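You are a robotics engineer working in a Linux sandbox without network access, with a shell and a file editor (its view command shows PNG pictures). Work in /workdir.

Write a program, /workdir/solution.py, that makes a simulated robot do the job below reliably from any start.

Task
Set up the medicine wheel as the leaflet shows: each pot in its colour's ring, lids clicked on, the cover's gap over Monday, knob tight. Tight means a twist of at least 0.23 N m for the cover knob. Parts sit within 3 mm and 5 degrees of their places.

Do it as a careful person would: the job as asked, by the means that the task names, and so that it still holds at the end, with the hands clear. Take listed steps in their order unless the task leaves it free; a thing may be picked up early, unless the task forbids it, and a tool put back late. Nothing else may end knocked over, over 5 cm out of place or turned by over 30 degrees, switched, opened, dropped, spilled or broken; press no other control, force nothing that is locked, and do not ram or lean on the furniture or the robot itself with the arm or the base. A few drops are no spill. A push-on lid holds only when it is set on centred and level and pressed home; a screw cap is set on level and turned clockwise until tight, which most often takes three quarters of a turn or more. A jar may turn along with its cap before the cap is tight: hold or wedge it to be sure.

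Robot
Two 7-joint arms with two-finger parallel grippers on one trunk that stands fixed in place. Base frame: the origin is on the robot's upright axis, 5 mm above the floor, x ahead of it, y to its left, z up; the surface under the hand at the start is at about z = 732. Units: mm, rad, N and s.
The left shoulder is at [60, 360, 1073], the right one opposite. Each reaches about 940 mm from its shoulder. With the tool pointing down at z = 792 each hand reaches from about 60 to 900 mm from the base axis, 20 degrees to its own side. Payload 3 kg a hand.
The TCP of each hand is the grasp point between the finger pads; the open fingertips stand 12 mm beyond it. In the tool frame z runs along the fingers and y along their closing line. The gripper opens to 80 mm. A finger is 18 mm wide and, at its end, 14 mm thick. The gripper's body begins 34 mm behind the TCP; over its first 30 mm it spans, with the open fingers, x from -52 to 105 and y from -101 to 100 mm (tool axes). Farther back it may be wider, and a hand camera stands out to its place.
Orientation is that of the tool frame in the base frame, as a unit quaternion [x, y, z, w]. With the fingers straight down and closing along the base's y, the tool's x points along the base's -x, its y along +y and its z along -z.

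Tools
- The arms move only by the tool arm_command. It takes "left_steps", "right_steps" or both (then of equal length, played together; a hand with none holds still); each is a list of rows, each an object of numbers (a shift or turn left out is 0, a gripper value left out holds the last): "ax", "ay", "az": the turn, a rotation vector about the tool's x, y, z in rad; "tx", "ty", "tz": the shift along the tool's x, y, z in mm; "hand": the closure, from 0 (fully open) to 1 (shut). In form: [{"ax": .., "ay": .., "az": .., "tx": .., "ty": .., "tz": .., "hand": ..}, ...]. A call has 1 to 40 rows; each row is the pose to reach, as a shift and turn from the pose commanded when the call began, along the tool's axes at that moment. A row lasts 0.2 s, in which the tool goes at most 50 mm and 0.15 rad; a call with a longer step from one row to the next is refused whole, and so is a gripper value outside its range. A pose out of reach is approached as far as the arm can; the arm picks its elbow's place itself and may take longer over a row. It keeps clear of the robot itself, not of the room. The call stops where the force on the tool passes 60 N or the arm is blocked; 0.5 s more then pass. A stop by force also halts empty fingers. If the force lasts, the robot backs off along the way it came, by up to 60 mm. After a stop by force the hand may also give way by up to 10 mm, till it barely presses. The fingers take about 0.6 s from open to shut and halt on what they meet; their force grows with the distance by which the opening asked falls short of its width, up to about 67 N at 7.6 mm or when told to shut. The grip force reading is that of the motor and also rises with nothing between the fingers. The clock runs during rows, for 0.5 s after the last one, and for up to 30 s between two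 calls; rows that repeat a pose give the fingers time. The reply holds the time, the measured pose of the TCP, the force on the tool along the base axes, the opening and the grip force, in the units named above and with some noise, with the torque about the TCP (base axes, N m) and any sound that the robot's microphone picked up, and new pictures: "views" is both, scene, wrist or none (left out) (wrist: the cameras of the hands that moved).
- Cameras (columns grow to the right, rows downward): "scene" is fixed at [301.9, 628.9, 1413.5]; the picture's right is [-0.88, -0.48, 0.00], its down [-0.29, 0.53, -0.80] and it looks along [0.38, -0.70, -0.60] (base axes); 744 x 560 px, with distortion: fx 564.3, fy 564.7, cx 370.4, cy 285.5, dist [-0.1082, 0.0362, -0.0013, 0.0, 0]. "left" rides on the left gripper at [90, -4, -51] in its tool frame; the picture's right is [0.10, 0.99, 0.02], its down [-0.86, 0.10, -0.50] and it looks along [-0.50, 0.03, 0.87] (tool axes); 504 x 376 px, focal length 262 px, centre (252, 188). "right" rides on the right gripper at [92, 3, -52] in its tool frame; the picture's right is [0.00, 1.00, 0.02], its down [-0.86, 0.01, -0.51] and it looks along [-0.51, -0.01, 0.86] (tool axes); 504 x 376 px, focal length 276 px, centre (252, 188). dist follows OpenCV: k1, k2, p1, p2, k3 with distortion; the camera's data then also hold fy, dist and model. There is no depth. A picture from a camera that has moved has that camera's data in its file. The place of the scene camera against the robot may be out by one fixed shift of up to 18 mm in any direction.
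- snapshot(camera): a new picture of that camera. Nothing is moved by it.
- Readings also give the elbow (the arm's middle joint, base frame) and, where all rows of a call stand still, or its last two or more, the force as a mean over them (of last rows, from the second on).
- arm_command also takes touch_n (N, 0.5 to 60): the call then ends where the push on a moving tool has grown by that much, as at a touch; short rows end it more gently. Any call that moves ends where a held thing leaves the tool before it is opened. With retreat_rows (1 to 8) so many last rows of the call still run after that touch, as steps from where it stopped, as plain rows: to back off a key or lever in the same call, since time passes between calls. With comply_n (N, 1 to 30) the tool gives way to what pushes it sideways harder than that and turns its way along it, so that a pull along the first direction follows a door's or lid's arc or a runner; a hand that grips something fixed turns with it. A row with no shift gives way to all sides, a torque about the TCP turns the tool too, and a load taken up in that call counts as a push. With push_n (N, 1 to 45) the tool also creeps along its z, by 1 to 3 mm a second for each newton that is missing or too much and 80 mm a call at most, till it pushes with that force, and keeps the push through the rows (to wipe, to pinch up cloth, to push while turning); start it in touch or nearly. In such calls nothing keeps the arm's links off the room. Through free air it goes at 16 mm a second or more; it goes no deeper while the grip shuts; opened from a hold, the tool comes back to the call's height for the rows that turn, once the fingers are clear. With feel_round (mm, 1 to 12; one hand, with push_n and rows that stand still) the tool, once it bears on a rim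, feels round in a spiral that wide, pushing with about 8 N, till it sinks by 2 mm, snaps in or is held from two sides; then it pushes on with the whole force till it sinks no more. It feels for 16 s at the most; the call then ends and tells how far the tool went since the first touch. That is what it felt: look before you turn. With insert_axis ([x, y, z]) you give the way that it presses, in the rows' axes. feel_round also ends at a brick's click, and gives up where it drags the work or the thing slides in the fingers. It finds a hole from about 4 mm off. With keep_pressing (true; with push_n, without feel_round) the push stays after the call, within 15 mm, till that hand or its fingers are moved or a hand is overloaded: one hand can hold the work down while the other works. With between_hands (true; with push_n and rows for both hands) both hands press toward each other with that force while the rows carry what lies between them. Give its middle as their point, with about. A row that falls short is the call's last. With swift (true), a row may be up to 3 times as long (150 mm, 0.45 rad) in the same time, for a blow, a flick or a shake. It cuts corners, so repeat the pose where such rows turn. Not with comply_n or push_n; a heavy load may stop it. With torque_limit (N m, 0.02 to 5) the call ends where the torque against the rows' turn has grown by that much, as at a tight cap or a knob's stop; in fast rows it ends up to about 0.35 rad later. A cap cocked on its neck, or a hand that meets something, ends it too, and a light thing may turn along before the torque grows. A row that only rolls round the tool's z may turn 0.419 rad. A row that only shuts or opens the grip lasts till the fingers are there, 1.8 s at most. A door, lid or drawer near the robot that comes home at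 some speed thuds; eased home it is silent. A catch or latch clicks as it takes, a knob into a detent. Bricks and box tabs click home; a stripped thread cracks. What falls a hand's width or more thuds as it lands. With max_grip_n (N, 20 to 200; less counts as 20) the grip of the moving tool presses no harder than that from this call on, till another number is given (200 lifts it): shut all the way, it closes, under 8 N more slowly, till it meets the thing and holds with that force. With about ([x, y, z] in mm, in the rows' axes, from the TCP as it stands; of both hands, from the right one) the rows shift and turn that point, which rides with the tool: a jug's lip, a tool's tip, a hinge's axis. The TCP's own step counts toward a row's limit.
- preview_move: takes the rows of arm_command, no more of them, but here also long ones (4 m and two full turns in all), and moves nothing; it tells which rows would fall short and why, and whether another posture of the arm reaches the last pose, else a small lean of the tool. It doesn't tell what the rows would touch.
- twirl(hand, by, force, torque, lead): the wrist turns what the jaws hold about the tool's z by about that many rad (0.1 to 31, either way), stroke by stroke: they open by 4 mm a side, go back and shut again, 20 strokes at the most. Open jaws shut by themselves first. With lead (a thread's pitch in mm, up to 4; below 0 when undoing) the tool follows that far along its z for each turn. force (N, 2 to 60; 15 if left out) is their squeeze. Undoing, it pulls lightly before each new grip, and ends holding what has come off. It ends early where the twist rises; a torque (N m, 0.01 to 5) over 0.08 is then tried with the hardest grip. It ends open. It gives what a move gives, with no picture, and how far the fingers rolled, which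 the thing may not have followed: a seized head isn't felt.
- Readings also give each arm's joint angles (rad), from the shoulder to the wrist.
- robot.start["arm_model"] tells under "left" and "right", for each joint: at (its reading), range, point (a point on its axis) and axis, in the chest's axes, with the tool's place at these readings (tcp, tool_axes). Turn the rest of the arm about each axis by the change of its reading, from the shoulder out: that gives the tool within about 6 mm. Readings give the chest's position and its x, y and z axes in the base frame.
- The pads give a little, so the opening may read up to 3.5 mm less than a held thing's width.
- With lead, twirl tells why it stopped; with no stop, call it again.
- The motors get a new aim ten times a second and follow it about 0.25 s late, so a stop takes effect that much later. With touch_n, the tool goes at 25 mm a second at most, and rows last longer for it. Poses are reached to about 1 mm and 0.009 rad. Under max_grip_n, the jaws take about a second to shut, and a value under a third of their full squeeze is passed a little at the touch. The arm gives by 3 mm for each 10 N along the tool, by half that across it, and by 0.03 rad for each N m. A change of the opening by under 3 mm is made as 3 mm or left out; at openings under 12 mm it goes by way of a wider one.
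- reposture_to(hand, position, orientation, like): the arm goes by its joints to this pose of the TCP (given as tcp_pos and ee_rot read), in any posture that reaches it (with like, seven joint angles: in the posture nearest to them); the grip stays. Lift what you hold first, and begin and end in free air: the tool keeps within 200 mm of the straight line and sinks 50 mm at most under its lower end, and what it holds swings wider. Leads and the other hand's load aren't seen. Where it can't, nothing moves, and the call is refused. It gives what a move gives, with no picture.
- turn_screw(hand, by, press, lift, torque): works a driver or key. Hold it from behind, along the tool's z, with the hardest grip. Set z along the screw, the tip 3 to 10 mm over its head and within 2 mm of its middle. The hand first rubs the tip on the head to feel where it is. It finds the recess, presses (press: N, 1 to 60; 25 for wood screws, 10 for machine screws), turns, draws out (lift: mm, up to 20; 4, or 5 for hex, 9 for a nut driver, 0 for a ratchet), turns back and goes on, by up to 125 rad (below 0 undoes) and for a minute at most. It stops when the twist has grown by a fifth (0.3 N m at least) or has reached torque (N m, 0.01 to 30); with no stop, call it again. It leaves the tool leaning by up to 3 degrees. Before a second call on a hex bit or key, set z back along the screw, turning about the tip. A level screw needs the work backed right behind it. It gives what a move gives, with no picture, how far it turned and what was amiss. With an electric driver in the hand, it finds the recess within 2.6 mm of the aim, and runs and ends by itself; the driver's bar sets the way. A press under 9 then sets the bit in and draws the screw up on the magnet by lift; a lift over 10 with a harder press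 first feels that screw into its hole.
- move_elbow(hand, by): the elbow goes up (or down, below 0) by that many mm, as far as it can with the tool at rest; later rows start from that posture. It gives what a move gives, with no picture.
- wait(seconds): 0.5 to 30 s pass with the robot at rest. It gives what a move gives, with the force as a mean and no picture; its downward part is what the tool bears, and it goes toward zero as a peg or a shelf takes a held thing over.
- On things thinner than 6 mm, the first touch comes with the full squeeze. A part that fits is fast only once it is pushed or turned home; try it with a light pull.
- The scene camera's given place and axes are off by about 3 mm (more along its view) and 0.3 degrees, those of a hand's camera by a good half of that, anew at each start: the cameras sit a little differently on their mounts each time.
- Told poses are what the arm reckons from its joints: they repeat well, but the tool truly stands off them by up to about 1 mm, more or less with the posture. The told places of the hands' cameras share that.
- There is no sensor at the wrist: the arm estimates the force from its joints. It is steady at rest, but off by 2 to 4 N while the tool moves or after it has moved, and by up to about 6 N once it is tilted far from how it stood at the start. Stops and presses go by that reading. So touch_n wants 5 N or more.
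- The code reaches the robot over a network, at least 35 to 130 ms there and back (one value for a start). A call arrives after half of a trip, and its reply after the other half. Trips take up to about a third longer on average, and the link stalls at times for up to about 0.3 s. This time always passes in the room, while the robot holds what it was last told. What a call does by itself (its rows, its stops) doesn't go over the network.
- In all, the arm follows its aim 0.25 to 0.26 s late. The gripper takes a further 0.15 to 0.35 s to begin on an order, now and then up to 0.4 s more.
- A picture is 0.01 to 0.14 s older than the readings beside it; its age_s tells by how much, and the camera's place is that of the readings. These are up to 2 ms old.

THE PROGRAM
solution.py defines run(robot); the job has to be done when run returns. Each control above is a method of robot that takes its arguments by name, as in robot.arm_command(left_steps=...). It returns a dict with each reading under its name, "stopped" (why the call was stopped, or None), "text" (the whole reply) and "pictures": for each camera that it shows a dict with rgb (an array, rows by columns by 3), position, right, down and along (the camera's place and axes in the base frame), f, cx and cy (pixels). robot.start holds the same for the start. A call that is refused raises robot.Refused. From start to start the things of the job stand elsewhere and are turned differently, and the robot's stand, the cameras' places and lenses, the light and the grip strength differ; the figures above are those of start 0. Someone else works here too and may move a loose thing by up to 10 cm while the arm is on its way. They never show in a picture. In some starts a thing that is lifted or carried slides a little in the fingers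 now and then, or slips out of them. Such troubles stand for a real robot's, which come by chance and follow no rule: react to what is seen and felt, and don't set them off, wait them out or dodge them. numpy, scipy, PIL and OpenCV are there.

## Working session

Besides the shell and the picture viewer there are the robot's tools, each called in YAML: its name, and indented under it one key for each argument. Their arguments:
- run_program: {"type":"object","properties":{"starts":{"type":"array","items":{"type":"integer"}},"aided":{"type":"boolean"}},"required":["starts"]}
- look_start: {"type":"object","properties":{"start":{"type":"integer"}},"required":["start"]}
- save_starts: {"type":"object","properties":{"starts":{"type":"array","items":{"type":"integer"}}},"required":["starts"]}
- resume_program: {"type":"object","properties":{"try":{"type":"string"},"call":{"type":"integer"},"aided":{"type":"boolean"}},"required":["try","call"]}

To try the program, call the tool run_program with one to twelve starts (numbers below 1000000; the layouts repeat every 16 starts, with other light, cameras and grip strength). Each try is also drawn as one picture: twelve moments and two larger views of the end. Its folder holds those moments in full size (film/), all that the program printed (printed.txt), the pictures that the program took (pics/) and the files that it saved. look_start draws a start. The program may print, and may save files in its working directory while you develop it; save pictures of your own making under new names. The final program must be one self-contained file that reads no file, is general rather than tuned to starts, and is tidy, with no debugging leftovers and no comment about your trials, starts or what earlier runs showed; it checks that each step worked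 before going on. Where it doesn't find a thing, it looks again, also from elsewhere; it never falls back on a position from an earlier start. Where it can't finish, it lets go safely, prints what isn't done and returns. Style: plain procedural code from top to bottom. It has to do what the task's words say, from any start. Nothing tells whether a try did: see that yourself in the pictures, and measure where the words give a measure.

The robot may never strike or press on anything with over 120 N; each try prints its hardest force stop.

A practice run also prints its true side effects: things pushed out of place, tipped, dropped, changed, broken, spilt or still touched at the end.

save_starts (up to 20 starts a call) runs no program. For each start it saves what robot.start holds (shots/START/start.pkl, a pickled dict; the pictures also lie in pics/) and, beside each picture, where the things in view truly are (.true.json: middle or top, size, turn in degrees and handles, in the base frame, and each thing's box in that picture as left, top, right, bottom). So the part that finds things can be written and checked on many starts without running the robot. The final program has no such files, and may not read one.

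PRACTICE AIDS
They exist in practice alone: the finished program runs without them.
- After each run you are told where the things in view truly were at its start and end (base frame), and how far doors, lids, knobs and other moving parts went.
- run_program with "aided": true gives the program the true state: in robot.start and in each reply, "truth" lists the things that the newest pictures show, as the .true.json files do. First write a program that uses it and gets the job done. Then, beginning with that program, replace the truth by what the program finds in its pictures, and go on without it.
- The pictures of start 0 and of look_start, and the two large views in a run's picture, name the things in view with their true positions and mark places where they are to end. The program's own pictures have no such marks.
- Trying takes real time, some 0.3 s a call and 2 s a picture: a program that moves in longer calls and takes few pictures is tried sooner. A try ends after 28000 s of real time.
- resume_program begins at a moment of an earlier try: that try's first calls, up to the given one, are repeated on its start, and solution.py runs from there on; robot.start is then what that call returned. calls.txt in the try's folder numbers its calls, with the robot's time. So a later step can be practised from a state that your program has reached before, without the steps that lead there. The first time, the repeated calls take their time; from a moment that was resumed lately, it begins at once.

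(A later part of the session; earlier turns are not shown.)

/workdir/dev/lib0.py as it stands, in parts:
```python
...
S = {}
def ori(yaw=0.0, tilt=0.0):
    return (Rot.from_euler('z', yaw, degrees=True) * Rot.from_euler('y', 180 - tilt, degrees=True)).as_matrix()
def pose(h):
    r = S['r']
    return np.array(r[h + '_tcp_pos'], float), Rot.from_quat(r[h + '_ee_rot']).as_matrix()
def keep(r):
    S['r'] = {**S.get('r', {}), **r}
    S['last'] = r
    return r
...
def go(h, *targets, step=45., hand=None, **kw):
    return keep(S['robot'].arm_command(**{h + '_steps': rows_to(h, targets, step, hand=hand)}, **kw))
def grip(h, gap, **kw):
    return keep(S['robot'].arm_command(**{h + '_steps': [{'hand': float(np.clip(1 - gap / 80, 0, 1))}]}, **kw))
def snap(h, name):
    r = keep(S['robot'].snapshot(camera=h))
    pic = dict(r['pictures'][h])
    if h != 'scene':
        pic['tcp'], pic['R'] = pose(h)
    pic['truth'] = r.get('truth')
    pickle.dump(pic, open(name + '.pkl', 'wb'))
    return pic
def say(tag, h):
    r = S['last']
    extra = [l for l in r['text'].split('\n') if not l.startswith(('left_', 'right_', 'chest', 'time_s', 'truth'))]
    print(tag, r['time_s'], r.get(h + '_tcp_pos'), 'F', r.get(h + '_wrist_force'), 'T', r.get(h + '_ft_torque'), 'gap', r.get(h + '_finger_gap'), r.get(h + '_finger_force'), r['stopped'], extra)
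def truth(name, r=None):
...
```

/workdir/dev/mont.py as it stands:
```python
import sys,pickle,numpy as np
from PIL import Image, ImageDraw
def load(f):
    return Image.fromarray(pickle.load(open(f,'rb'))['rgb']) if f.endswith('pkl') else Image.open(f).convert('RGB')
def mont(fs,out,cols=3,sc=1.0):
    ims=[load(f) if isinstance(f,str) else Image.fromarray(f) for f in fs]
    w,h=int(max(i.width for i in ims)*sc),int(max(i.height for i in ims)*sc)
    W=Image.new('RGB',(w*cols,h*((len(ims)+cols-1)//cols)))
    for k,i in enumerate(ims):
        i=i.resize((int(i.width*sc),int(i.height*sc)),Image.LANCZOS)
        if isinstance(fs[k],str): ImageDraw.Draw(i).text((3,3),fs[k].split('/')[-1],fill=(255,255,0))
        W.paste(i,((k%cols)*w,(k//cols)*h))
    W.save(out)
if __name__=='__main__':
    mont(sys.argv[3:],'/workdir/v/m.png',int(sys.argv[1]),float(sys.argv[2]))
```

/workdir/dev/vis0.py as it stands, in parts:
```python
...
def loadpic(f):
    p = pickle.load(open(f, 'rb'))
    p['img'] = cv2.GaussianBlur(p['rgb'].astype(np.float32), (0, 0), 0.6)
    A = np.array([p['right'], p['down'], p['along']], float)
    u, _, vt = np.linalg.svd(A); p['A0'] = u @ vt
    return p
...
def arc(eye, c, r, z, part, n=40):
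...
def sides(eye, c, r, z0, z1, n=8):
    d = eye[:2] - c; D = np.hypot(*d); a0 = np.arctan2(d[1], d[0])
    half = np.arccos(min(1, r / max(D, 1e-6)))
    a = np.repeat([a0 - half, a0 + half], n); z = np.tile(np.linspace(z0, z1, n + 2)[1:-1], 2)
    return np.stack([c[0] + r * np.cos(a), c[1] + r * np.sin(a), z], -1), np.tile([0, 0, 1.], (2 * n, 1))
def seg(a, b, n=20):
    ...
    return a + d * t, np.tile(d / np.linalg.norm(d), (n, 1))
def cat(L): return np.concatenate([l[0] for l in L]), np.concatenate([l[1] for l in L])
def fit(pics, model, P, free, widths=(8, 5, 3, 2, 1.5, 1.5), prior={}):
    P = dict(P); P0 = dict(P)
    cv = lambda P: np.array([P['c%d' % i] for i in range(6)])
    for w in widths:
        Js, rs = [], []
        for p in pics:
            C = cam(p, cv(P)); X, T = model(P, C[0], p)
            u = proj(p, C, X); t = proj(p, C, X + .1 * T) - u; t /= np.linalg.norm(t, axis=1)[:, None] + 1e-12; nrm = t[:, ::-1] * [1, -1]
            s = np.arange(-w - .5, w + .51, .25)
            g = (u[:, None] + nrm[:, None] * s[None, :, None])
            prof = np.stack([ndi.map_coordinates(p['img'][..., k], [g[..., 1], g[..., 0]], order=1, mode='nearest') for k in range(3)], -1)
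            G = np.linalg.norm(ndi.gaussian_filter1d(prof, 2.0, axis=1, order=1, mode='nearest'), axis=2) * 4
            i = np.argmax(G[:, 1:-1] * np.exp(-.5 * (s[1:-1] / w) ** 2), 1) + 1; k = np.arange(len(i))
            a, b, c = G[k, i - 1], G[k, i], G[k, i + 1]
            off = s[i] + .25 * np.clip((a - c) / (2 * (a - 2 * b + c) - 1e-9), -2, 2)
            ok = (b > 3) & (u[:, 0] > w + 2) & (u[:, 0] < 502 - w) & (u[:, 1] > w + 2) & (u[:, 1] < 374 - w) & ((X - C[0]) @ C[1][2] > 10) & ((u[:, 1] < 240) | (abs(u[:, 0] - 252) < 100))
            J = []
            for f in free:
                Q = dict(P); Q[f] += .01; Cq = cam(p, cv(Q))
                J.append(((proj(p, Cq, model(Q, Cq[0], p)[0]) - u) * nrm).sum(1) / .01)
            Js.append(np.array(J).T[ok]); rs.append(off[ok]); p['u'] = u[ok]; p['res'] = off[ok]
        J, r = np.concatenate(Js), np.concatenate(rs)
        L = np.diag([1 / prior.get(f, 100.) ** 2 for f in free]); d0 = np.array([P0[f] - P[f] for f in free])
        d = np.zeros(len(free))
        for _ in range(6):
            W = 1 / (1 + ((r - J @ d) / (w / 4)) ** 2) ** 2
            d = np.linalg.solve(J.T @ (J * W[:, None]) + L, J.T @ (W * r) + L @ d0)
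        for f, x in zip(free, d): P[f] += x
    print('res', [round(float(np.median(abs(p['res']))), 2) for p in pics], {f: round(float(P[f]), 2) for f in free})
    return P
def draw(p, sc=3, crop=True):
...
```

View /workdir/v/m.png

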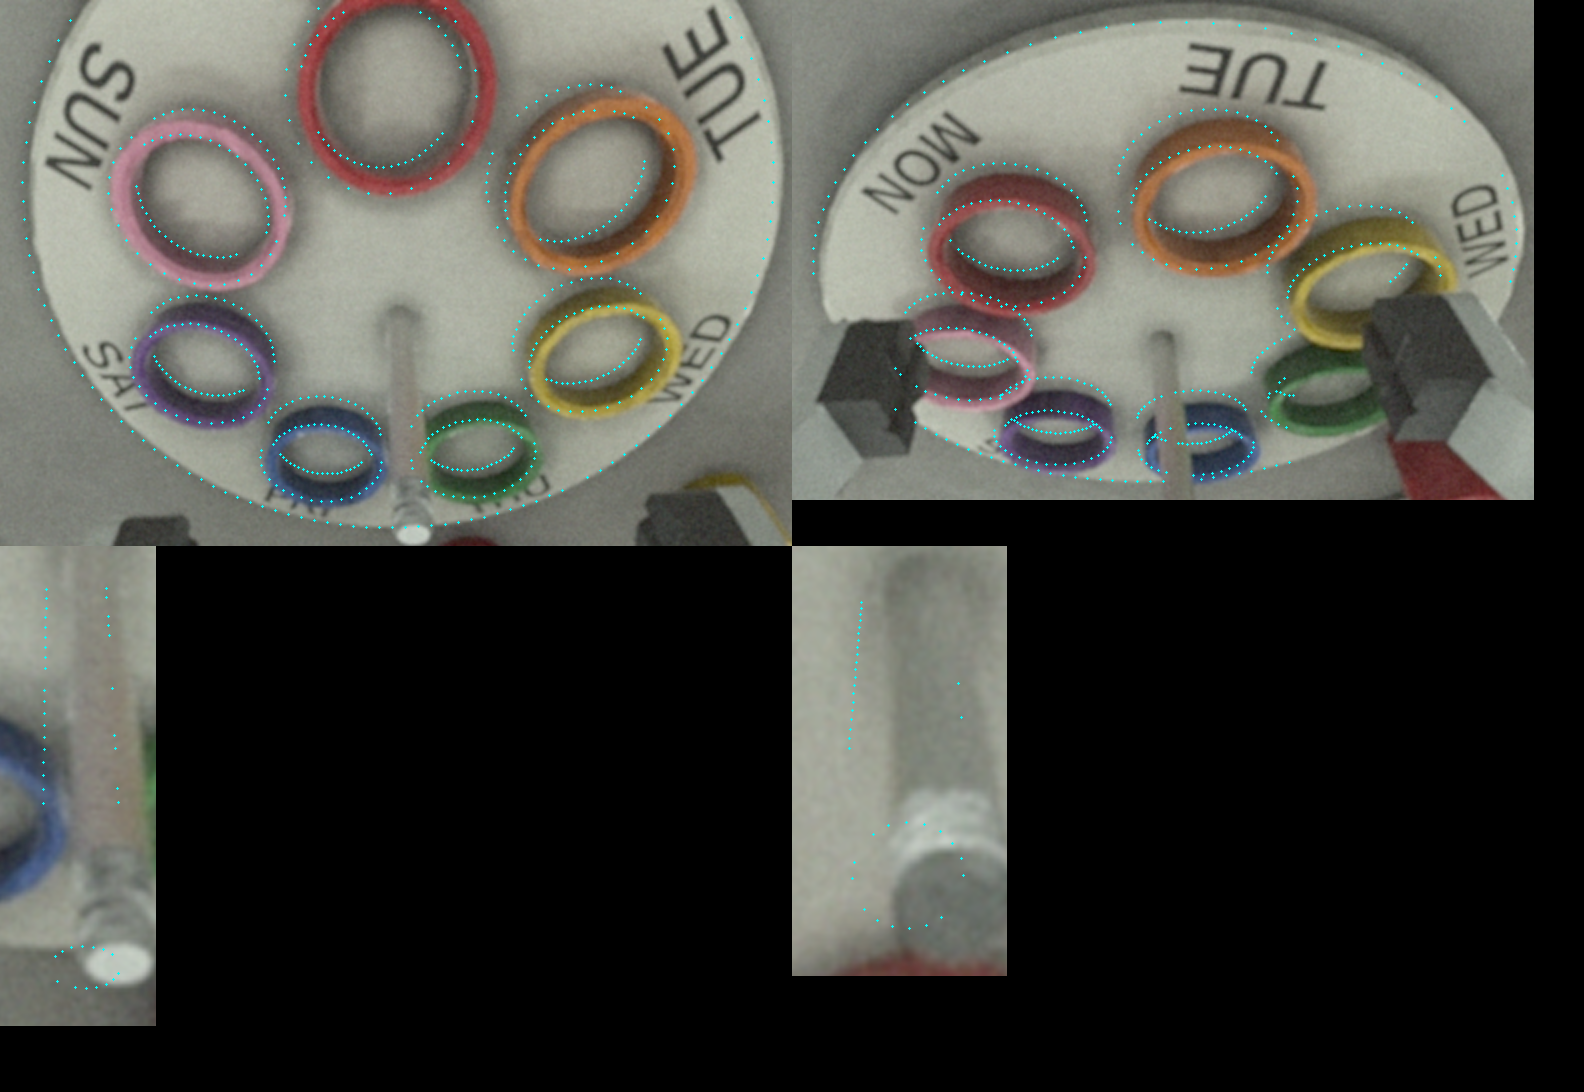

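View /workdir/v/m1.png

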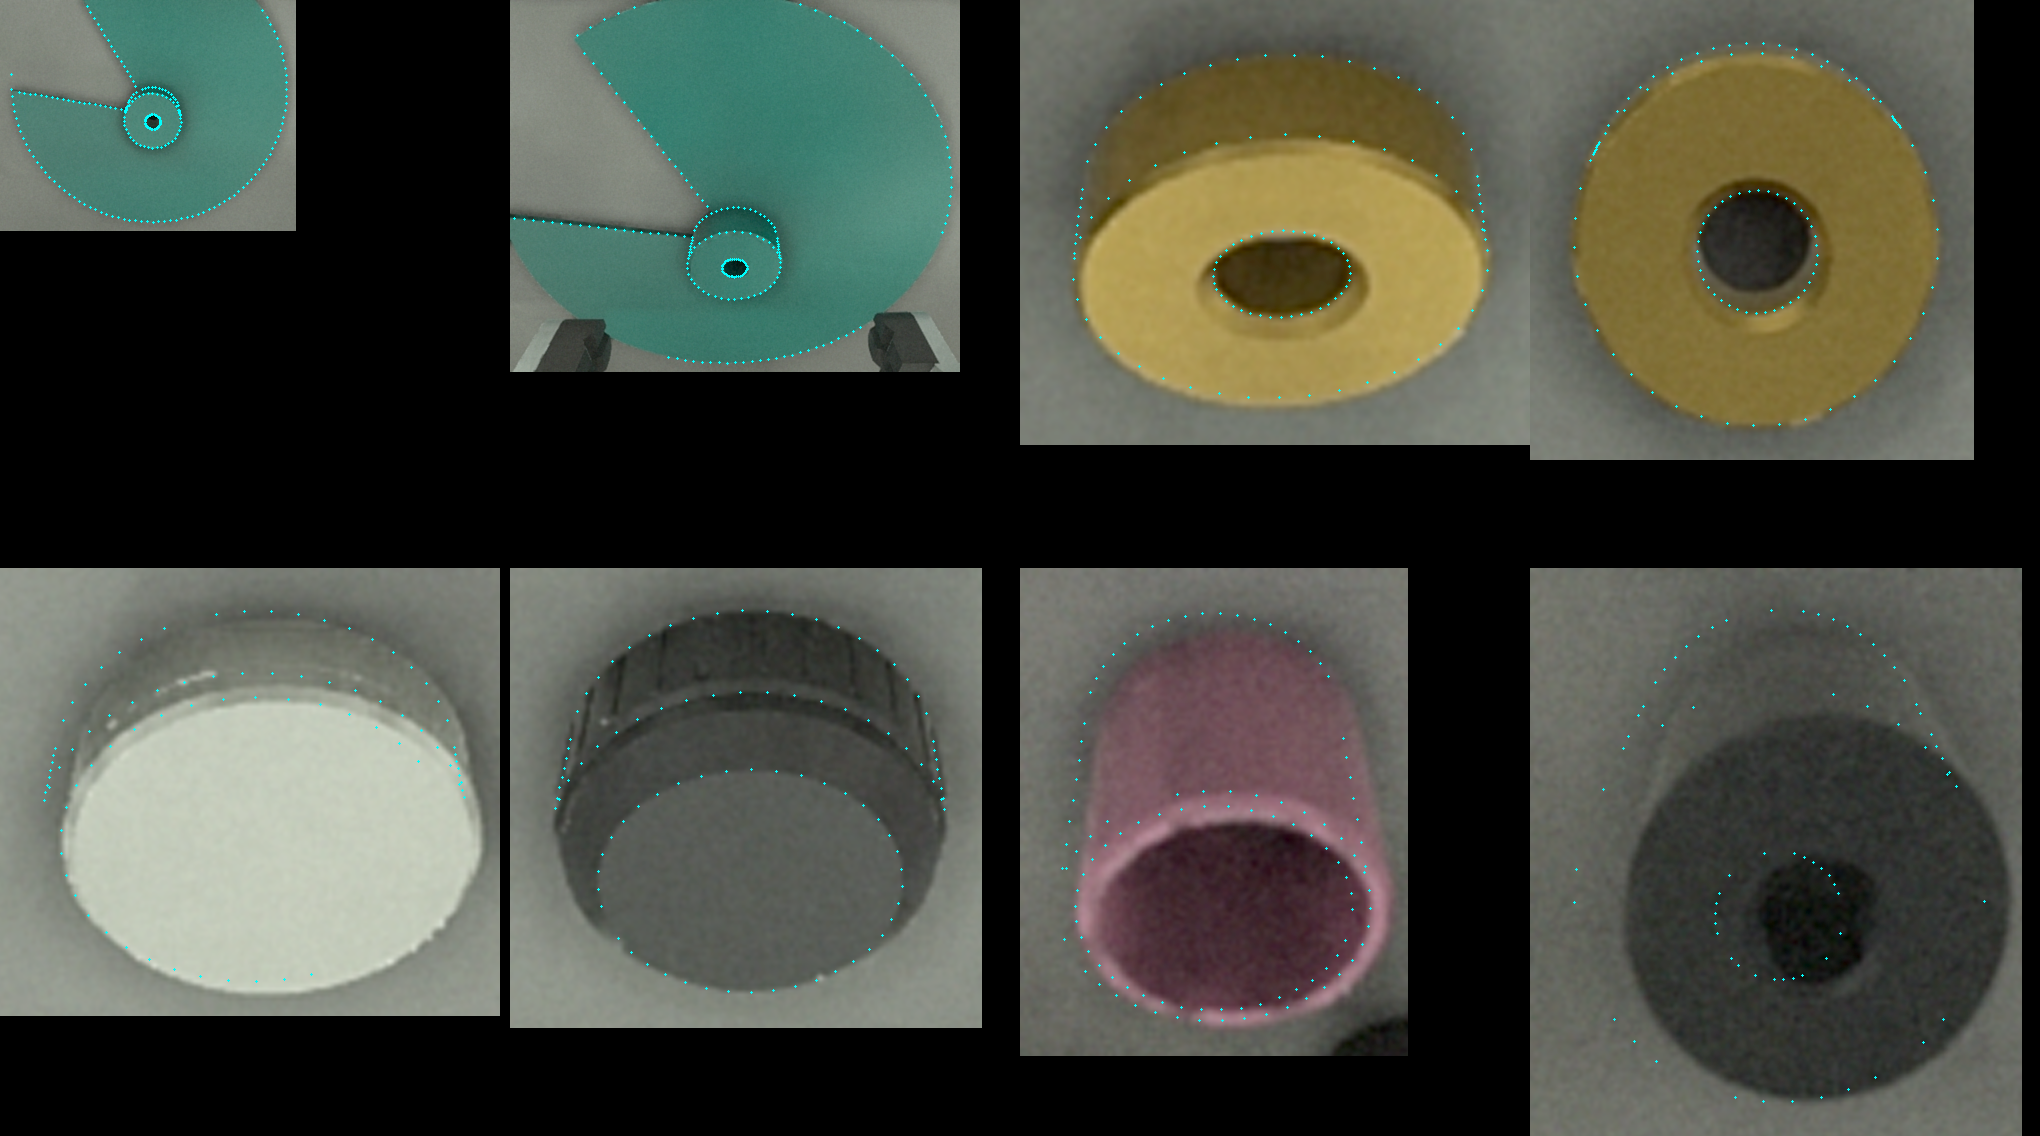

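```bash
cd /workdir/dev; python3 - <<'E'
s=open('vis0.py').read()
s=s.replace("    A = np.array([p['right']","    g = np.median(p['img'].reshape(-1,3)/p['img'].reshape(-1,3).mean(1,keepdims=True).clip(1),0); w=p['img']/g; p['ch']=[np.linalg.norm(w-w.mean(2,keepdims=True),axis=2), w.mean(2)]\n    A = np.array([p['right']")
s=s.replace("def cat(L): return np.concatenate([l[0] for l in L]), np.concatenate([l[1] for l in L])","def cat(L): return np.concatenate([l[0][0] for l in L]), np.concatenate([l[0][1]*l[2] for l in L]), np.concatenate([np.full(len(l[0][0]),l[1]) for l in L])")
s=s.replace("X, T = model(","X, T, ch = model(")
s=s.replace("np.tile([0, 0, 1.], (2 * n, 1))","np.repeat([[0, 0, -1.],[0,0,1.]], n, 0)")
s=s.replace("p['img'][..., k], [g[..., 1], g[..., 0]], order=1, mode='nearest') for k in range(3)], -1)","p['ch'][k], [g[..., 1], g[..., 0]], order=1, mode='nearest') for k in range(2)], -1)[np.arange(len(ch)),:,ch]")
s=s.replace("G = np.linalg.norm(ndi.gaussian_filter1d(prof, 2.0, axis=1, order=1, mode='nearest'), axis=2) * 4","G = ndi.gaussian_filter1d(prof, 2.0, axis=1, order=1, mode='nearest')[:,6:-6] * 4; s=s[6:-6]")
s=s.replace("np.arange(-w - .5, w + .51, .25)","np.arange(-w - 2, w + 2.01, .25)").replace("np.exp(-.5 * (s[1:-1] / w) ** 2)","np.exp(-.1 * (s[1:-1] / w) ** 2)")
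open('vis0.py','w').write(s)
E
cat > g1.py <<'E'
from vis0 import *
from mont import mont
D='/workdir/runs/002_start13/'
L=[loadpic(D+f'L{i}.pkl') for i in range(12)];R=[loadpic(D+f'R{i}.pkl') for i in range(10)]
C={f'c{i}':0. for i in range(6)}; CS=list(C)
def base(P,e,p):
    c=np.array([P['x'],P['y']]);o=[(arc(e,c,P['Rp'],P['zp'],'all',120),1,1)]
    for k in range(7):
        a=np.radians(P['a']-k*360/7);q=c+P['Rr']*np.array([np.cos(a),np.sin(a)])
        o+=[(arc(e,q,P['ro'],P['zr'],'far'),0,1),(arc(e,q,P['ri'],P['zr'],'nearin'),0,-1),(arc(e,q,P['ro2'],P['zb'],'near'),0,1),(arc(e,q,P['ri2'],P['zb'],'farin'),0,-1)]
    return cat(o)
P=dict(C,x=596,y=22,a=178,Rp=104.5,zp=734,Rr=61,ro=22,ri=18,ro2=22,ri2=18,zr=744,zb=734)
P=fit(L[:8],base,P,CS+['Rr','zr','zp','x','y','a'],(10,8,6))
P=fit(L[:8],base,P,list(P),(5,4,3,2,2,1.5,1.5))
ims=[draw(L[2],2),draw(L[7],2)]
for p in L[:8]: fit([p],base,P,CS,(3,2,1.5,1.5))
for p in L[:8]: fit([p],base,P,['x','y','a'],(3,2,1.5,1.5))
mont(ims,'/workdir/v/m.png',2)
def cyl(P,e,p):
    c=np.array([P['x'],P['y']]);o=[(arc(e,c,P['r'],P['z1'],'far'),0,1),(arc(e,c,P['r0'],P['z0'],'near'),0,1),(sides(e,c,P['rs'],P['z0'],P['z1']),0,1)]
    o.append((arc(e,c,P['h'],P['z1'],'all'),1,-1))
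    return cat(o)
CL={k:P[k] for k in C}
F=['x','y','r','rs','z0','z1','h']
fit([L[9],L[10],L[8]],cyl,dict(CL,x=616,y=205,r=17,r0=16.5,rs=17,z0=724,z1=758,h=15),F,(6,4,3,2,1.5,1.5))
fit([L[1],L[10],L[11]],cyl,dict(CL,x=706,y=149,r=17,r0=16.5,rs=17,z0=724,z1=758,h=15),F,(6,4,3,2,1.5,1.5))
E
python3 g1.py
```

```text
res [0.52, 0.96, 0.85, 1.09, 1.01, 1.11, 2.34, 3.24] {'c0': 3.78, 'c1': -2.13, 'c2': 9.9, 'c3': 0.07, 'c4': -1.08, 'c5': 0.31, 'Rr': 62.91, 'zr': 736.48, 'zp': 727.55, 'x': 596.81, 'y': 22.68, 'a': 178.01}
res [0.32, 0.32, 0.31, 0.33, 0.28, 0.28, 0.56, 0.41] {'c0': 1.36, 'c1': -2.28, 'c2': 2.27, 'c3': 0.07, 'c4': -0.21, 'c5': 0.36, 'x': 596.18, 'y': 22.43, 'a': 177.92, 'Rp': 104.46, 'zp': 734.59, 'Rr': 61.58, 'ro': 21.44, 'ri': 17.56, 'ro2': 21.16, 'ri2': 17.12, 'zr': 746.07, 'zb': 745.49}
res [0.3] {'c0': 0.45, 'c1': -2.18, 'c2': 1.44, 'c3': 0.11, 'c4': 0.15, 'c5': 0.39}
res [0.27] {'c0': 1.95, 'c1': -1.89, 'c2': 2.26, 'c3': 0.31, 'c4': -0.41, 'c5': 0.41}
res [0.3] {'c0': 1.4, 'c1': -2.23, 'c2': 2.35, 'c3': 0.15, 'c4': -0.28, 'c5': 0.32}
res [0.26] {'c0': 1.14, 'c1': -1.79, 'c2': 2.15, 'c3': 0.17, 'c4': -0.09, 'c5': 0.54}
res [0.25] {'c0': 1.17, 'c1': -1.95, 'c2': 2.34, 'c3': 0.26, 'c4': -0.21, 'c5': 0.46}
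res [0.26] {'c0': 1.18, 'c1': -2.79, 'c2': 2.22, 'c3': -0.12, 'c4': -0.08, 'c5': 0.19}
res [0.32] {'c0': 1.36, 'c1': -1.53, 'c2': 1.82, 'c3': 0.64, 'c4': 0.06, 'c5': 0.61}
res [0.4] {'c0': 0.97, 'c1': -2.14, 'c2': 1.83, 'c3': 0.35, 'c4': 0.19, 'c5': 0.26}
res [0.31] {'x': 596.03, 'y': 22.43, 'a': 177.94}
res [0.26] {'x': 596.38, 'y': 22.5, 'a': 177.92}
res [0.3] {'x': 596.14, 'y': 22.46, 'a': 177.88}
res [0.27] {'x': 595.98, 'y': 22.46, 'a': 178.02}
res [0.25] {'x': 596.33, 'y': 22.4, 'a': 177.94}
res [0.27] {'x': 596.15, 'y': 22.37, 'a': 177.87}
res [0.29] {'x': 596.8, 'y': 22.49, 'a': 177.9}
res [0.42] {'x': 596.19, 'y': 22.46, 'a': 177.92}
res [0.3, 0.68, 0.39] {'x': 616.19, 'y': 204.76, 'r': 16.64, 'rs': 17.05, 'z0': 723.17, 'z1': 756.72, 'h': 14.53}
res [0.63, 0.17, 0.79] {'x': 705.77, 'y': 149.43, 'r': 16.47, 'rs': 16.83, 'z0': 723.67, 'z1': 756.85, 'h': 14.2}
```

View /workdir/v/m.png

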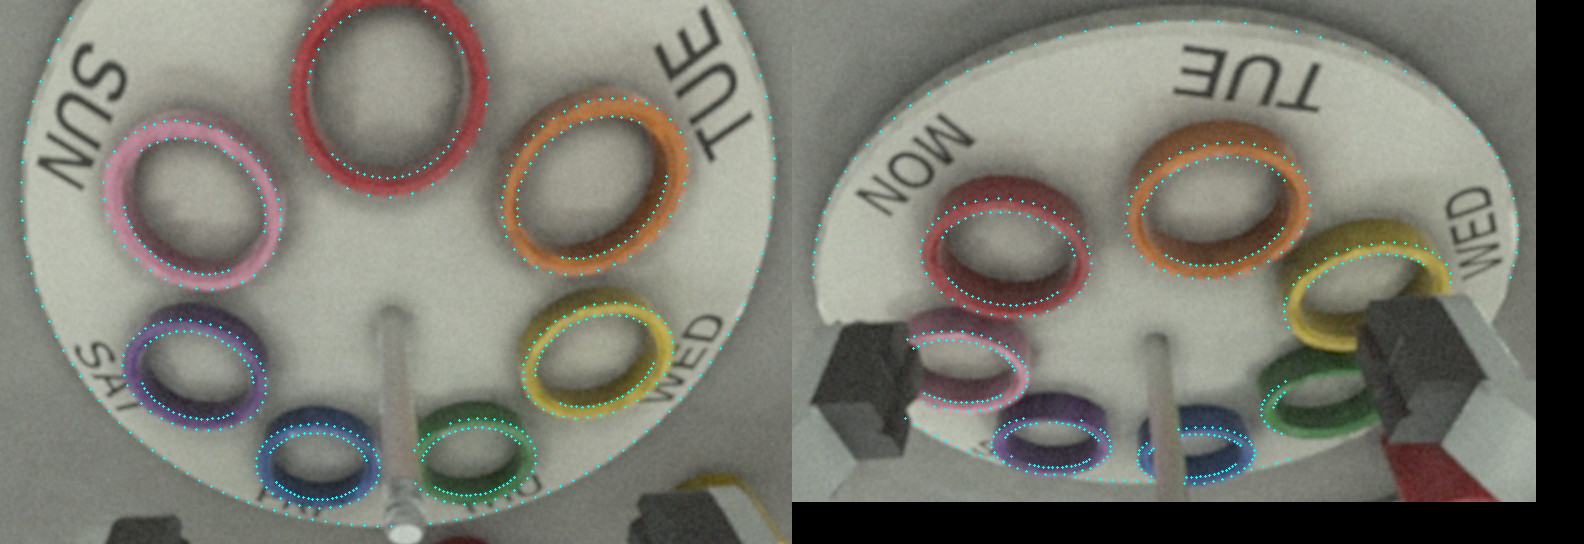

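```bash
cd /workdir; cat shots/13/pics/000_scene.json; python3 - <<'E'
s=open('dev/lib0.py').read()
s+='''
def fine(h, p, R, tol=0.25):
    for _ in range(3):
        go(h, (p, R))
        e = pose(h)[0] - p
        print('   fine', e.round(2), Rot.from_matrix(R.T @ pose(h)[1]).as_rotvec().round(4))
        if np.abs(e).max() < tol: break
'''
open('dev/lib0.py','w').write(s)
E
cat > dev/e2.py <<'E'
def run(robot):
    S['robot'] = robot; keep(robot.start)
    z = 723.7
    B = np.array([596.2, 22.4])
    ring = lambda k: B + 61.6 * np.array([np.cos(np.radians(177.9 - k * 360 / 7)), np.sin(np.radians(177.9 - k * 360 / 7))])
    go('right', ([480, -380, 1130], ori(0))); snap('scene', 'S0')
    go('right', ([480, -380, 1130], ori(90))); grip('right', 30); snap('scene', 'S1')
    go('right', ([480, -380, 1130], ori(-90))); snap('scene', 'S2')
    go('right', ([400, -330, 950], ori()))
    h = 'left'
    P = np.array([616.2, 204.8])
    go(h, ([*P, z + 80], ori()), hand=0.3); fine(h, np.array([*P, z + 80]), ori())
    fine(h, np.array([*P, z + 30]), ori()); say('down', h)
    grip(h, 0, max_grip_n=25); say('grip', h); snap(h, 'A0')
    go(h, ([*P, z + 130], ori())); say('up', h)
    R = ori(-130 + 180)
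    go(h, ([*ring(6), z + 130], R)); say('over', h)
    fine(h, np.array([*ring(6), z + 65]), R); say('pre', h); snap(h, 'A1')
    go(h, ([*ring(6), z + 36], R), step=2, touch_n=8); say('in', h); snap(h, 'A2')
    grip(h, 42); say('open', h)
    go(h, ([*ring(6), z + 100], R)); snap(h, 'A3')
    go(h, ([*ring(6), z + 150], R), ([550, 330, z + 250], ori()))
    h = 'right'
    P = np.array([466., -272])
    go(h, ([*P, z + 60], ori()), hand=0.3)
    fine(h, np.array([*P, z + 20]), ori())
    go(h, ([*P, z + 8], ori()), step=1, touch_n=6); say('table', h)
    fine(h, np.array([*P, z + 14]), ori()); say('down', h)
    grip(h, 0, max_grip_n=25); say('grip', h); snap(h, 'B0')
    go(h, ([*P, z + 130], ori())); say('up', h)
    go(h, ([*ring(6), z + 130], R)); say('over', h)
    fine(h, np.array([*ring(6), z + 70]), R); say('pre', h); snap(h, 'B1')
    for i in range(20):
        keep(robot.arm_command(right_steps=[{'tz': 8 if i == 0 else 1}])); say('step', h)
        if S['r']['right_wrist_force'][2] > 30: break
    snap(h, 'B2')
    grip(h, 46); say('open', h)
    go(h, ([*ring(6), z + 90], R)); snap(h, 'B3')
    grip(h, 0); say('shut', h)
    fine(h, np.array([*ring(6), z + 70]), R)
    for i in range(20):
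        keep(robot.arm_command(right_steps=[{'tz': 1.5}])); say('press', h)
        if S['r']['right_wrist_force'][2] > 42: break
    go(h, ([*ring(6), z + 90], R)); snap(h, 'B4')
    go(h, ([*ring(6), z + 150], R), ([450, -300, z + 200], ori()))
    snap('scene', 'S3')
E
cat dev/lib0.py dev/e2.py > solution.py
```

```text
{"position": [296.4, -712.7, 1442.9], "right": [0.9607, -0.2777, 0.0], "down": [-0.1892, -0.6542, -0.7322], "along": [0.2034, 0.7034, -0.681], "f": 592.1, "cx": 393.4, "cy": 289.2, "fy": 591.6, "dist": [-0.1231, 0.0426, -0.0006, -0.0001, 0], "model": "radial", "age_s": 0.051}
```

run_program:
  starts: [13]
  aided: true

```text
start 13: the program crashed; ended at 42 s after 34 calls; force stops 0; side effects: none; picture: runs/003_start13/film.png
truly, at the start (base frame, mm): medicine wheel base middle [596.0, 22.0, 769.0], turned -92.0 degrees; red pot middle [741.0, 48.0, 741.0], turned 124.0 degrees; orange pot middle [523.0, 227.0, 741.0], turned -78.0 degrees; yellow pot middle [706.0, 149.0, 741.0], turned -132.0 degrees; green pot middle [437.0, 234.0, 741.0], turned -13.0 degrees; blue pot middle [726.0, 344.0, 741.0], turned 109.0 degrees; purple pot middle [417.0, 27.0, 741.0], turned 111.0 degrees; pink pot middle [616.0, 205.0, 741.0], turned 37.0 degrees; centre sleeve middle [684.0, 231.0, 744.0], turned 22.0 degrees; slotted cover middle [740.0, -252.0, 732.0], turned -34.0 degrees; thick washer middle [555.0, -397.0, 728.0], turned -117.0 degrees; pot lid middle [353.0, -179.0, 729.0], turned -138.0 degrees; pot lid middle [454.0, -136.0, 729.0], turned -162.0 degrees; pot lid middle [312.0, -276.0, 729.0], turned 91.0 degrees; pot lid middle [572.0, -299.0, 729.0], turned 88.0 degrees; pot lid middle [466.0, -272.0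, 729.0], turned 80.0 degrees
truly, at the end (base frame, mm): medicine wheel base middle [596.0, 22.0, 769.0], turned -92.0 degrees; red pot middle [741.0, 48.0, 741.0], turned 124.0 degrees; orange pot middle [523.0, 227.0, 741.0], turned -78.0 degrees; yellow pot middle [706.0, 149.0, 741.0], turned -132.0 degrees; green pot middle [437.0, 234.0, 741.0], turned -13.0 degrees; blue pot middle [726.0, 344.0, 741.0], turned 109.0 degrees; purple pot middle [417.0, 27.0, 741.0], turned 111.0 degrees; pink pot middle [556.0, -24.0, 754.0], turned 87.0 degrees; centre sleeve middle [684.0, 231.0, 744.0], turned 22.0 degrees; slotted cover middle [740.0, -252.0, 732.0], turned -34.0 degrees; thick washer middle [555.0, -397.0, 728.0], turned -117.0 degrees; pot lid middle [454.0, -136.0, 729.0], turned -162.0 degrees; pot lid middle [312.0, -276.0, 729.0], turned 91.0 degrees; pot lid middle [572.0, -299.0, 729.0], turned 88.0 degrees; pot lid middle [537.0, -212.0, 729.0], turned 96.0 degrees; cover knob middle [565.0, -154.0, 733.0], turned -91.0 degrees
]"]
grip 23.4 [616.0, 205.5, 753.7] F [-0.4, 0.2, 0.0] T [-0.32, 0.13, -0.07] gap 33.0 25.4 None ["left joints allow a turn about the tool's z of: [4.538, -2.443]"]
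up 24.6 [614.9, 205.0, 853.7] F [0.2, -0.1, -1.2] T [-0.2, 0.11, 0.02] gap 33.0 25.2 None ["left joints allow a turn about the tool's z of: [4.538, -2.443]"]
over 26.6 [556.6, -24.1, 854.1] F [-1.3, 0.3, -0.2] T [-0.12, 0.13, -0.09] gap 33.0 25.7 None ["left joints allow a turn about the tool's z of: [5.76, -1.047]"]
   fine [-1.05  0.12 -0.3 ] [-0.0018 -0.0008 -0.0072]
   fine [ 0.55 -0.38  0.  ] [-0.0018 -0.0008  0.0017]
   fine [-0.35  0.02 -0.3 ] [-0.0018 -0.0008  0.0017]
pre 29.2 [555.7, -24.3, 788.4] F [0.0, -0.1, -0.5] T [-0.14, 0.19, -0.14] gap 33.0 25.5 None ["left joints allow a turn about the tool's z of: [5.76, -1.047]"]
in 32.8 [556.3, -24.6, 767.1] F [1.2, -0.5, -0.6] T [-0.05, 0.2, 0.0] gap 33.0 25.6 stopped in row 15 (left hand): the force on the tool changed by as much as was asked; the commanded pose now lies on the row's line, as far along as the tool got ["left joints allow a turn about the tool's z of: [5.76, -1.047]", "stopped in row 15 (left hand): the force on the tool changed by as much as was asked; the commanded pose now lies on the row's line, as far along as the tool got"]
open 34.1 [556.4, -24.5, 767.2] F [0.5, -0.2, -0.7] T [-0.09, 0.18, -0.07] gap 42.0 0.1 None ["left joints allow a turn about the tool's z of: [5.76, -1.047]"]
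   fine [  11.2 -103.1  382.9] [0.0022 0.     1.6373]
   fine [  11.6 -102.   381.6] [0.0022 0.     1.6373]
   fine [  10.8 -100.7  380.7] [0.0022 0.     1.6373]
Traceback (most recent call last):
  File "solution.py", line 80, in run
    go(h, ([*P, z + 8], ori()), step=1, touch_n=6); say('table', h)
    ~~^^^^^^^^^^^^^^^^^^^^^^^^^^^^^^^^^^^^^^^^^^^^
  File "solution.py", line 30, in go
    return keep(S['robot'].arm_command(**{h + '_steps': rows_to(h, targets, step, hand=hand)}, **kw))
                ~~~~~~~~~~~~~~~~~~~~~~^^^^^^^^^^^^^^^^^^^^^^^^^^^^^^^^^^^^^^^^^^^^^^^^^^^^^^^^^^^^^^
Refused: the rows must be a list of 1 to 40 entries
```

```bash
cd /workdir; cd $(ls -d runs/* | tail -1); pwd; cut -c1-260 printed.txt; python3 ../../dev/mont.py 3 1 A?.pkl B?.pkl; cp ../../v/m.png ../../v/m1.png; python3 ../../dev/mont.py 2 1 S?.pkl
```

```text
/workdir/runs/003_start13
   fine [ 0.   0.3 -0.4] [0. 0. 0.]
   fine [ 0.   0.2 -0.4] [0. 0. 0.]
   fine [0.  0.1 0.9] [0. 0. 0.]
   fine [ 0.4 -0.5  0.3] [-0.     0.    -0.002]
   fine [ 0.4 -0.5 -1.1] [0. 0. 0.]
   fine [-0.2  0.7  0. ] [0. 0. 0.]
down 21.2 [616.0, 205.5, 753.7] F [-0.2, 0.3, -0.1] T [-0.32, 0.16, -0.07] gap 56.0 0.1 None ["left joints allow a turn about the tool's z of: [4.538, -2.443]"]
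grip 23.4 [616.0, 205.5, 753.7] F [-0.4, 0.2, 0.0] T [-0.32, 0.13, -0.07] gap 33.0 25.4 None ["left joints allow a turn about the tool's z of: [4.538, -2.443]"]
up 24.6 [614.9, 205.0, 853.7] F [0.2, -0.1, -1.2] T [-0.2, 0.11, 0.02] gap 33.0 25.2 None ["left joints allow a turn about the tool's z of: [4.538, -2.443]"]
over 26.6 [556.6, -24.1, 854.1] F [-1.3, 0.3, -0.2] T [-0.12, 0.13, -0.09] gap 33.0 25.7 None ["left joints allow a turn about the tool's z of: [5.76, -1.047]"]
   fine [-1.05  0.12 -0.3 ] [-0.0018 -0.0008 -0.0072]
   fine [ 0.55 -0.38  0.  ] [-0.0018 -0.0008  0.0017]
   fine [-0.35  0.02 -0.3 ] [-0.0018 -0.0008  0.0017]
pre 29.2 [555.7, -24.3, 788.4] F [0.0, -0.1, -0.5] T [-0.14, 0.19, -0.14] gap 33.0 25.5 None ["left joints allow a turn about the tool's z of: [5.76, -1.047]"]
in 32.8 [556.3, -24.6, 767.1] F [1.2, -0.5, -0.6] T [-0.05, 0.2, 0.0] gap 33.0 25.6 stopped in row 15 (left hand): the force on the tool changed by as much as was asked; the commanded pose now lies on the row's line, as far along as the tool got ["left joints 
open 34.1 [556.4, -24.5, 767.2] F [0.5, -0.2, -0.7] T [-0.09, 0.18, -0.07] gap 42.0 0.1 None ["left joints allow a turn about the tool's z of: [5.76, -1.047]"]
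   fine [  11.2 -103.1  382.9] [0.0022 0.     1.6373]
   fine [  11.6 -102.   381.6] [0.0022 0.     1.6373]
   fine [  10.8 -100.7  380.7] [0.0022 0.     1.6373]
Traceback (most recent call last):
  File "solution.py", line 80, in run
    go(h, ([*P, z + 8], ori()), step=1, touch_n=6); say('table', h)
    ~~^^^^^^^^^^^^^^^^^^^^^^^^^^^^^^^^^^^^^^^^^^^^
  File "solution.py", line 30, in go
    return keep(S['robot'].arm_command(**{h + '_steps': rows_to(h, targets, step, hand=hand)}, **kw))
                ~~~~~~~~~~~~~~~~~~~~~~^^^^^^^^^^^^^^^^^^^^^^^^^^^^^^^^^^^^^^^^^^^^^^^^^^^^^^^^^^^^^^
Refused: the rows must be a list of 1 to 40 entriesTraceback (most recent call last):
  File "/workdir/runs/003_start13/../../dev/mont.py", line 15, in <module>
    mont(sys.argv[3:],'/workdir/v/m.png',int(sys.argv[1]),float(sys.argv[2]))
    ~~~~^^^^^^^^^^^^^^^^^^^^^^^^^^^^^^^^^^^^^^^^^^^^^^^^^^^^^^^^^^^^^^^^^^^^^
  File "/workdir/runs/003_start13/../../dev/mont.py", line 6, in mont
    ims=[load(f) if isinstance(f,str) else Image.fromarray(f) for f in fs]
         ~~~~^^^
  File "/workdir/runs/003_start13/../../dev/mont.py", line 4, in load
    return Image.fromarray(pickle.load(open(f,'rb'))['rgb']) if f.endswith('pkl') else Image.open(f).convert('RGB')
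                                       ~~~~^^^^^^^^
FileNotFoundError: [Errno 2] No such file or directory: 'B?.pkl'
```

View /workdir/v/m1.png

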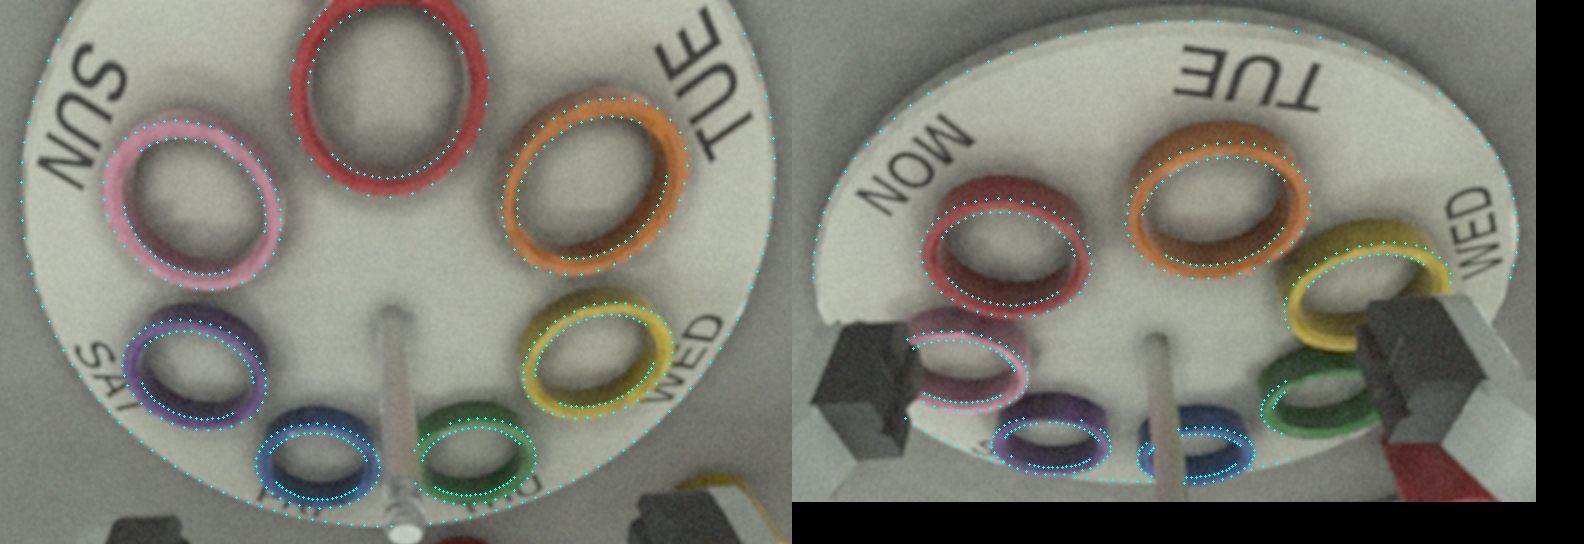

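View /workdir/v/m.png

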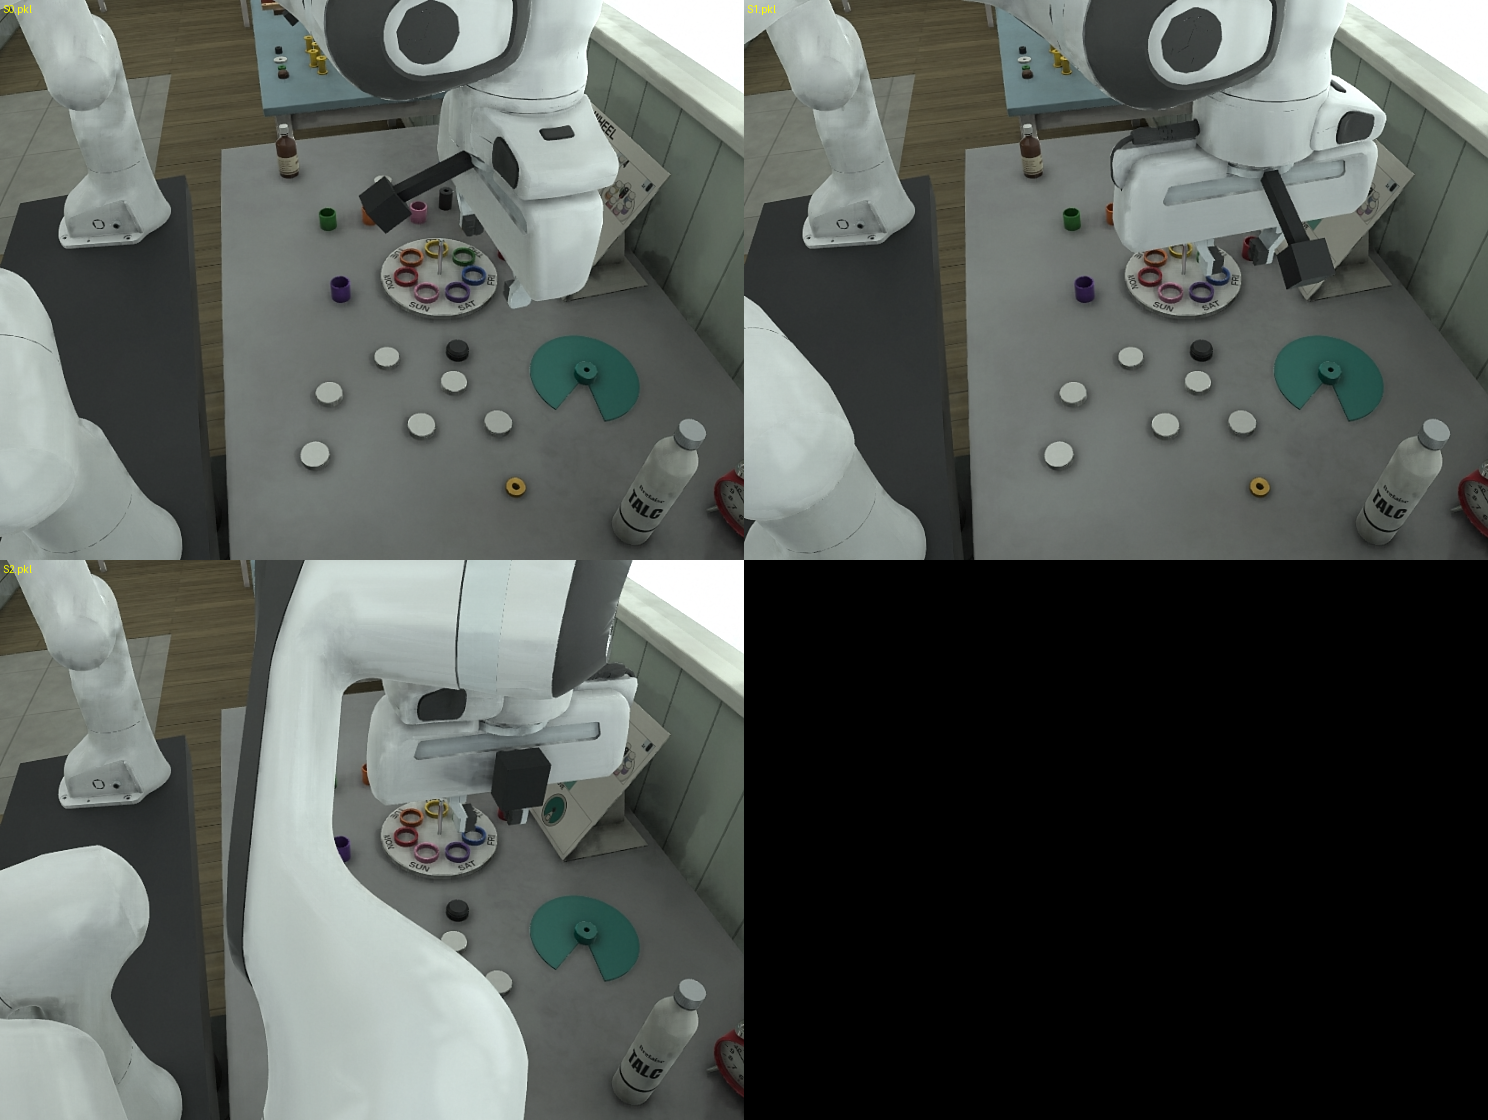

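```bash
cd /workdir; cd runs/003_start13; python3 ../../dev/mont.py 2 1.3 A?.pkl; python3 -c "
import pickle
for i in range(4): print([t for t in pickle.load(open(f'A{i}.pkl','rb'))['truth'] if 'pink' in t['name']])"
cd /workdir; python3 - <<'E'
s=open('dev/e2.py').read()
a=s.index("    go('right', ([480"); b=s.index("    go('right', ([400")
s=s[:a]+'''    def rel(tag, rows, **kw):
        keep(robot.arm_command(right_steps=rows, **kw)); print(tag, S['r']['right_tcp_pos'], S['r']['right_ee_rot'], S['r']['right_wrist_force'])
    go('right', ([600, -100, 900], ori()))
    for i in range(4): rel('zero', [{'tx': 0}])
    for i in range(10): rel('x+.3', [{'tx': -.3}])
    for i in range(10): rel('x-.3', [{'tx': .3}])
    for i in range(4): rel('updown', [{'tz': -10}, {'tz': 0}])
    for i in range(2): rel('downup', [{'tz': 10}, {'tz': 0}])
    for i in range(2): rel('lr', [{'ty': 10}, {'tz': 0}])
    for i in range(2): rel('rl', [{'ty': -10}, {'tz': 0}])
    for i in range(4): rel('down5', [{'tz': 5}])
    for i in range(2): rel('hold', [{'tz': 0}] * 10)
'''+s[b:]
s=s.replace("say('in', h); snap(h, 'A2')","say('in', h)\n    for i in range(6): keep(robot.arm_command(left_steps=[{'tz': 1.5}])); say('step', h)\n    snap(h, 'A2')")
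open('dev/e2.py','w').write(s)
s=open('dev/lib0.py').read()
s=s.replace("'time_s', 'truth'","'time_s', 'truth', 'left joints', 'right joints'").replace("r['stopped'], extra","extra")
open('dev/lib0.py','w').write(s)
E
cat dev/lib0.py dev/e2.py > solution.py
```

```text
[{'name': 'pink pot', 'centre': [616.0, 205.0, 741.0], 'size': [34.0, 34.0, 34.0], 'yaw': 37.0, 'tilt': 0, 'foot_top_z': [724.0, 758.0]}]
[{'name': 'pink pot', 'centre': [556.0, -24.0, 776.0], 'size': [34.0, 34.0, 34.0], 'yaw': 87.0, 'tilt': 0, 'foot_top_z': [758.0, 793.0]}]
[{'name': 'pink pot', 'centre': [556.0, -25.0, 754.0], 'size': [34.0, 34.0, 34.0], 'yaw': 87.0, 'tilt': 0, 'foot_top_z': [737.0, 771.0]}]
[{'name': 'pink pot', 'centre': [556.0, -24.0, 754.0], 'size': [34.0, 34.0, 34.0], 'yaw': 87.0, 'tilt': 0, 'foot_top_z': [737.0, 771.0]}]
```

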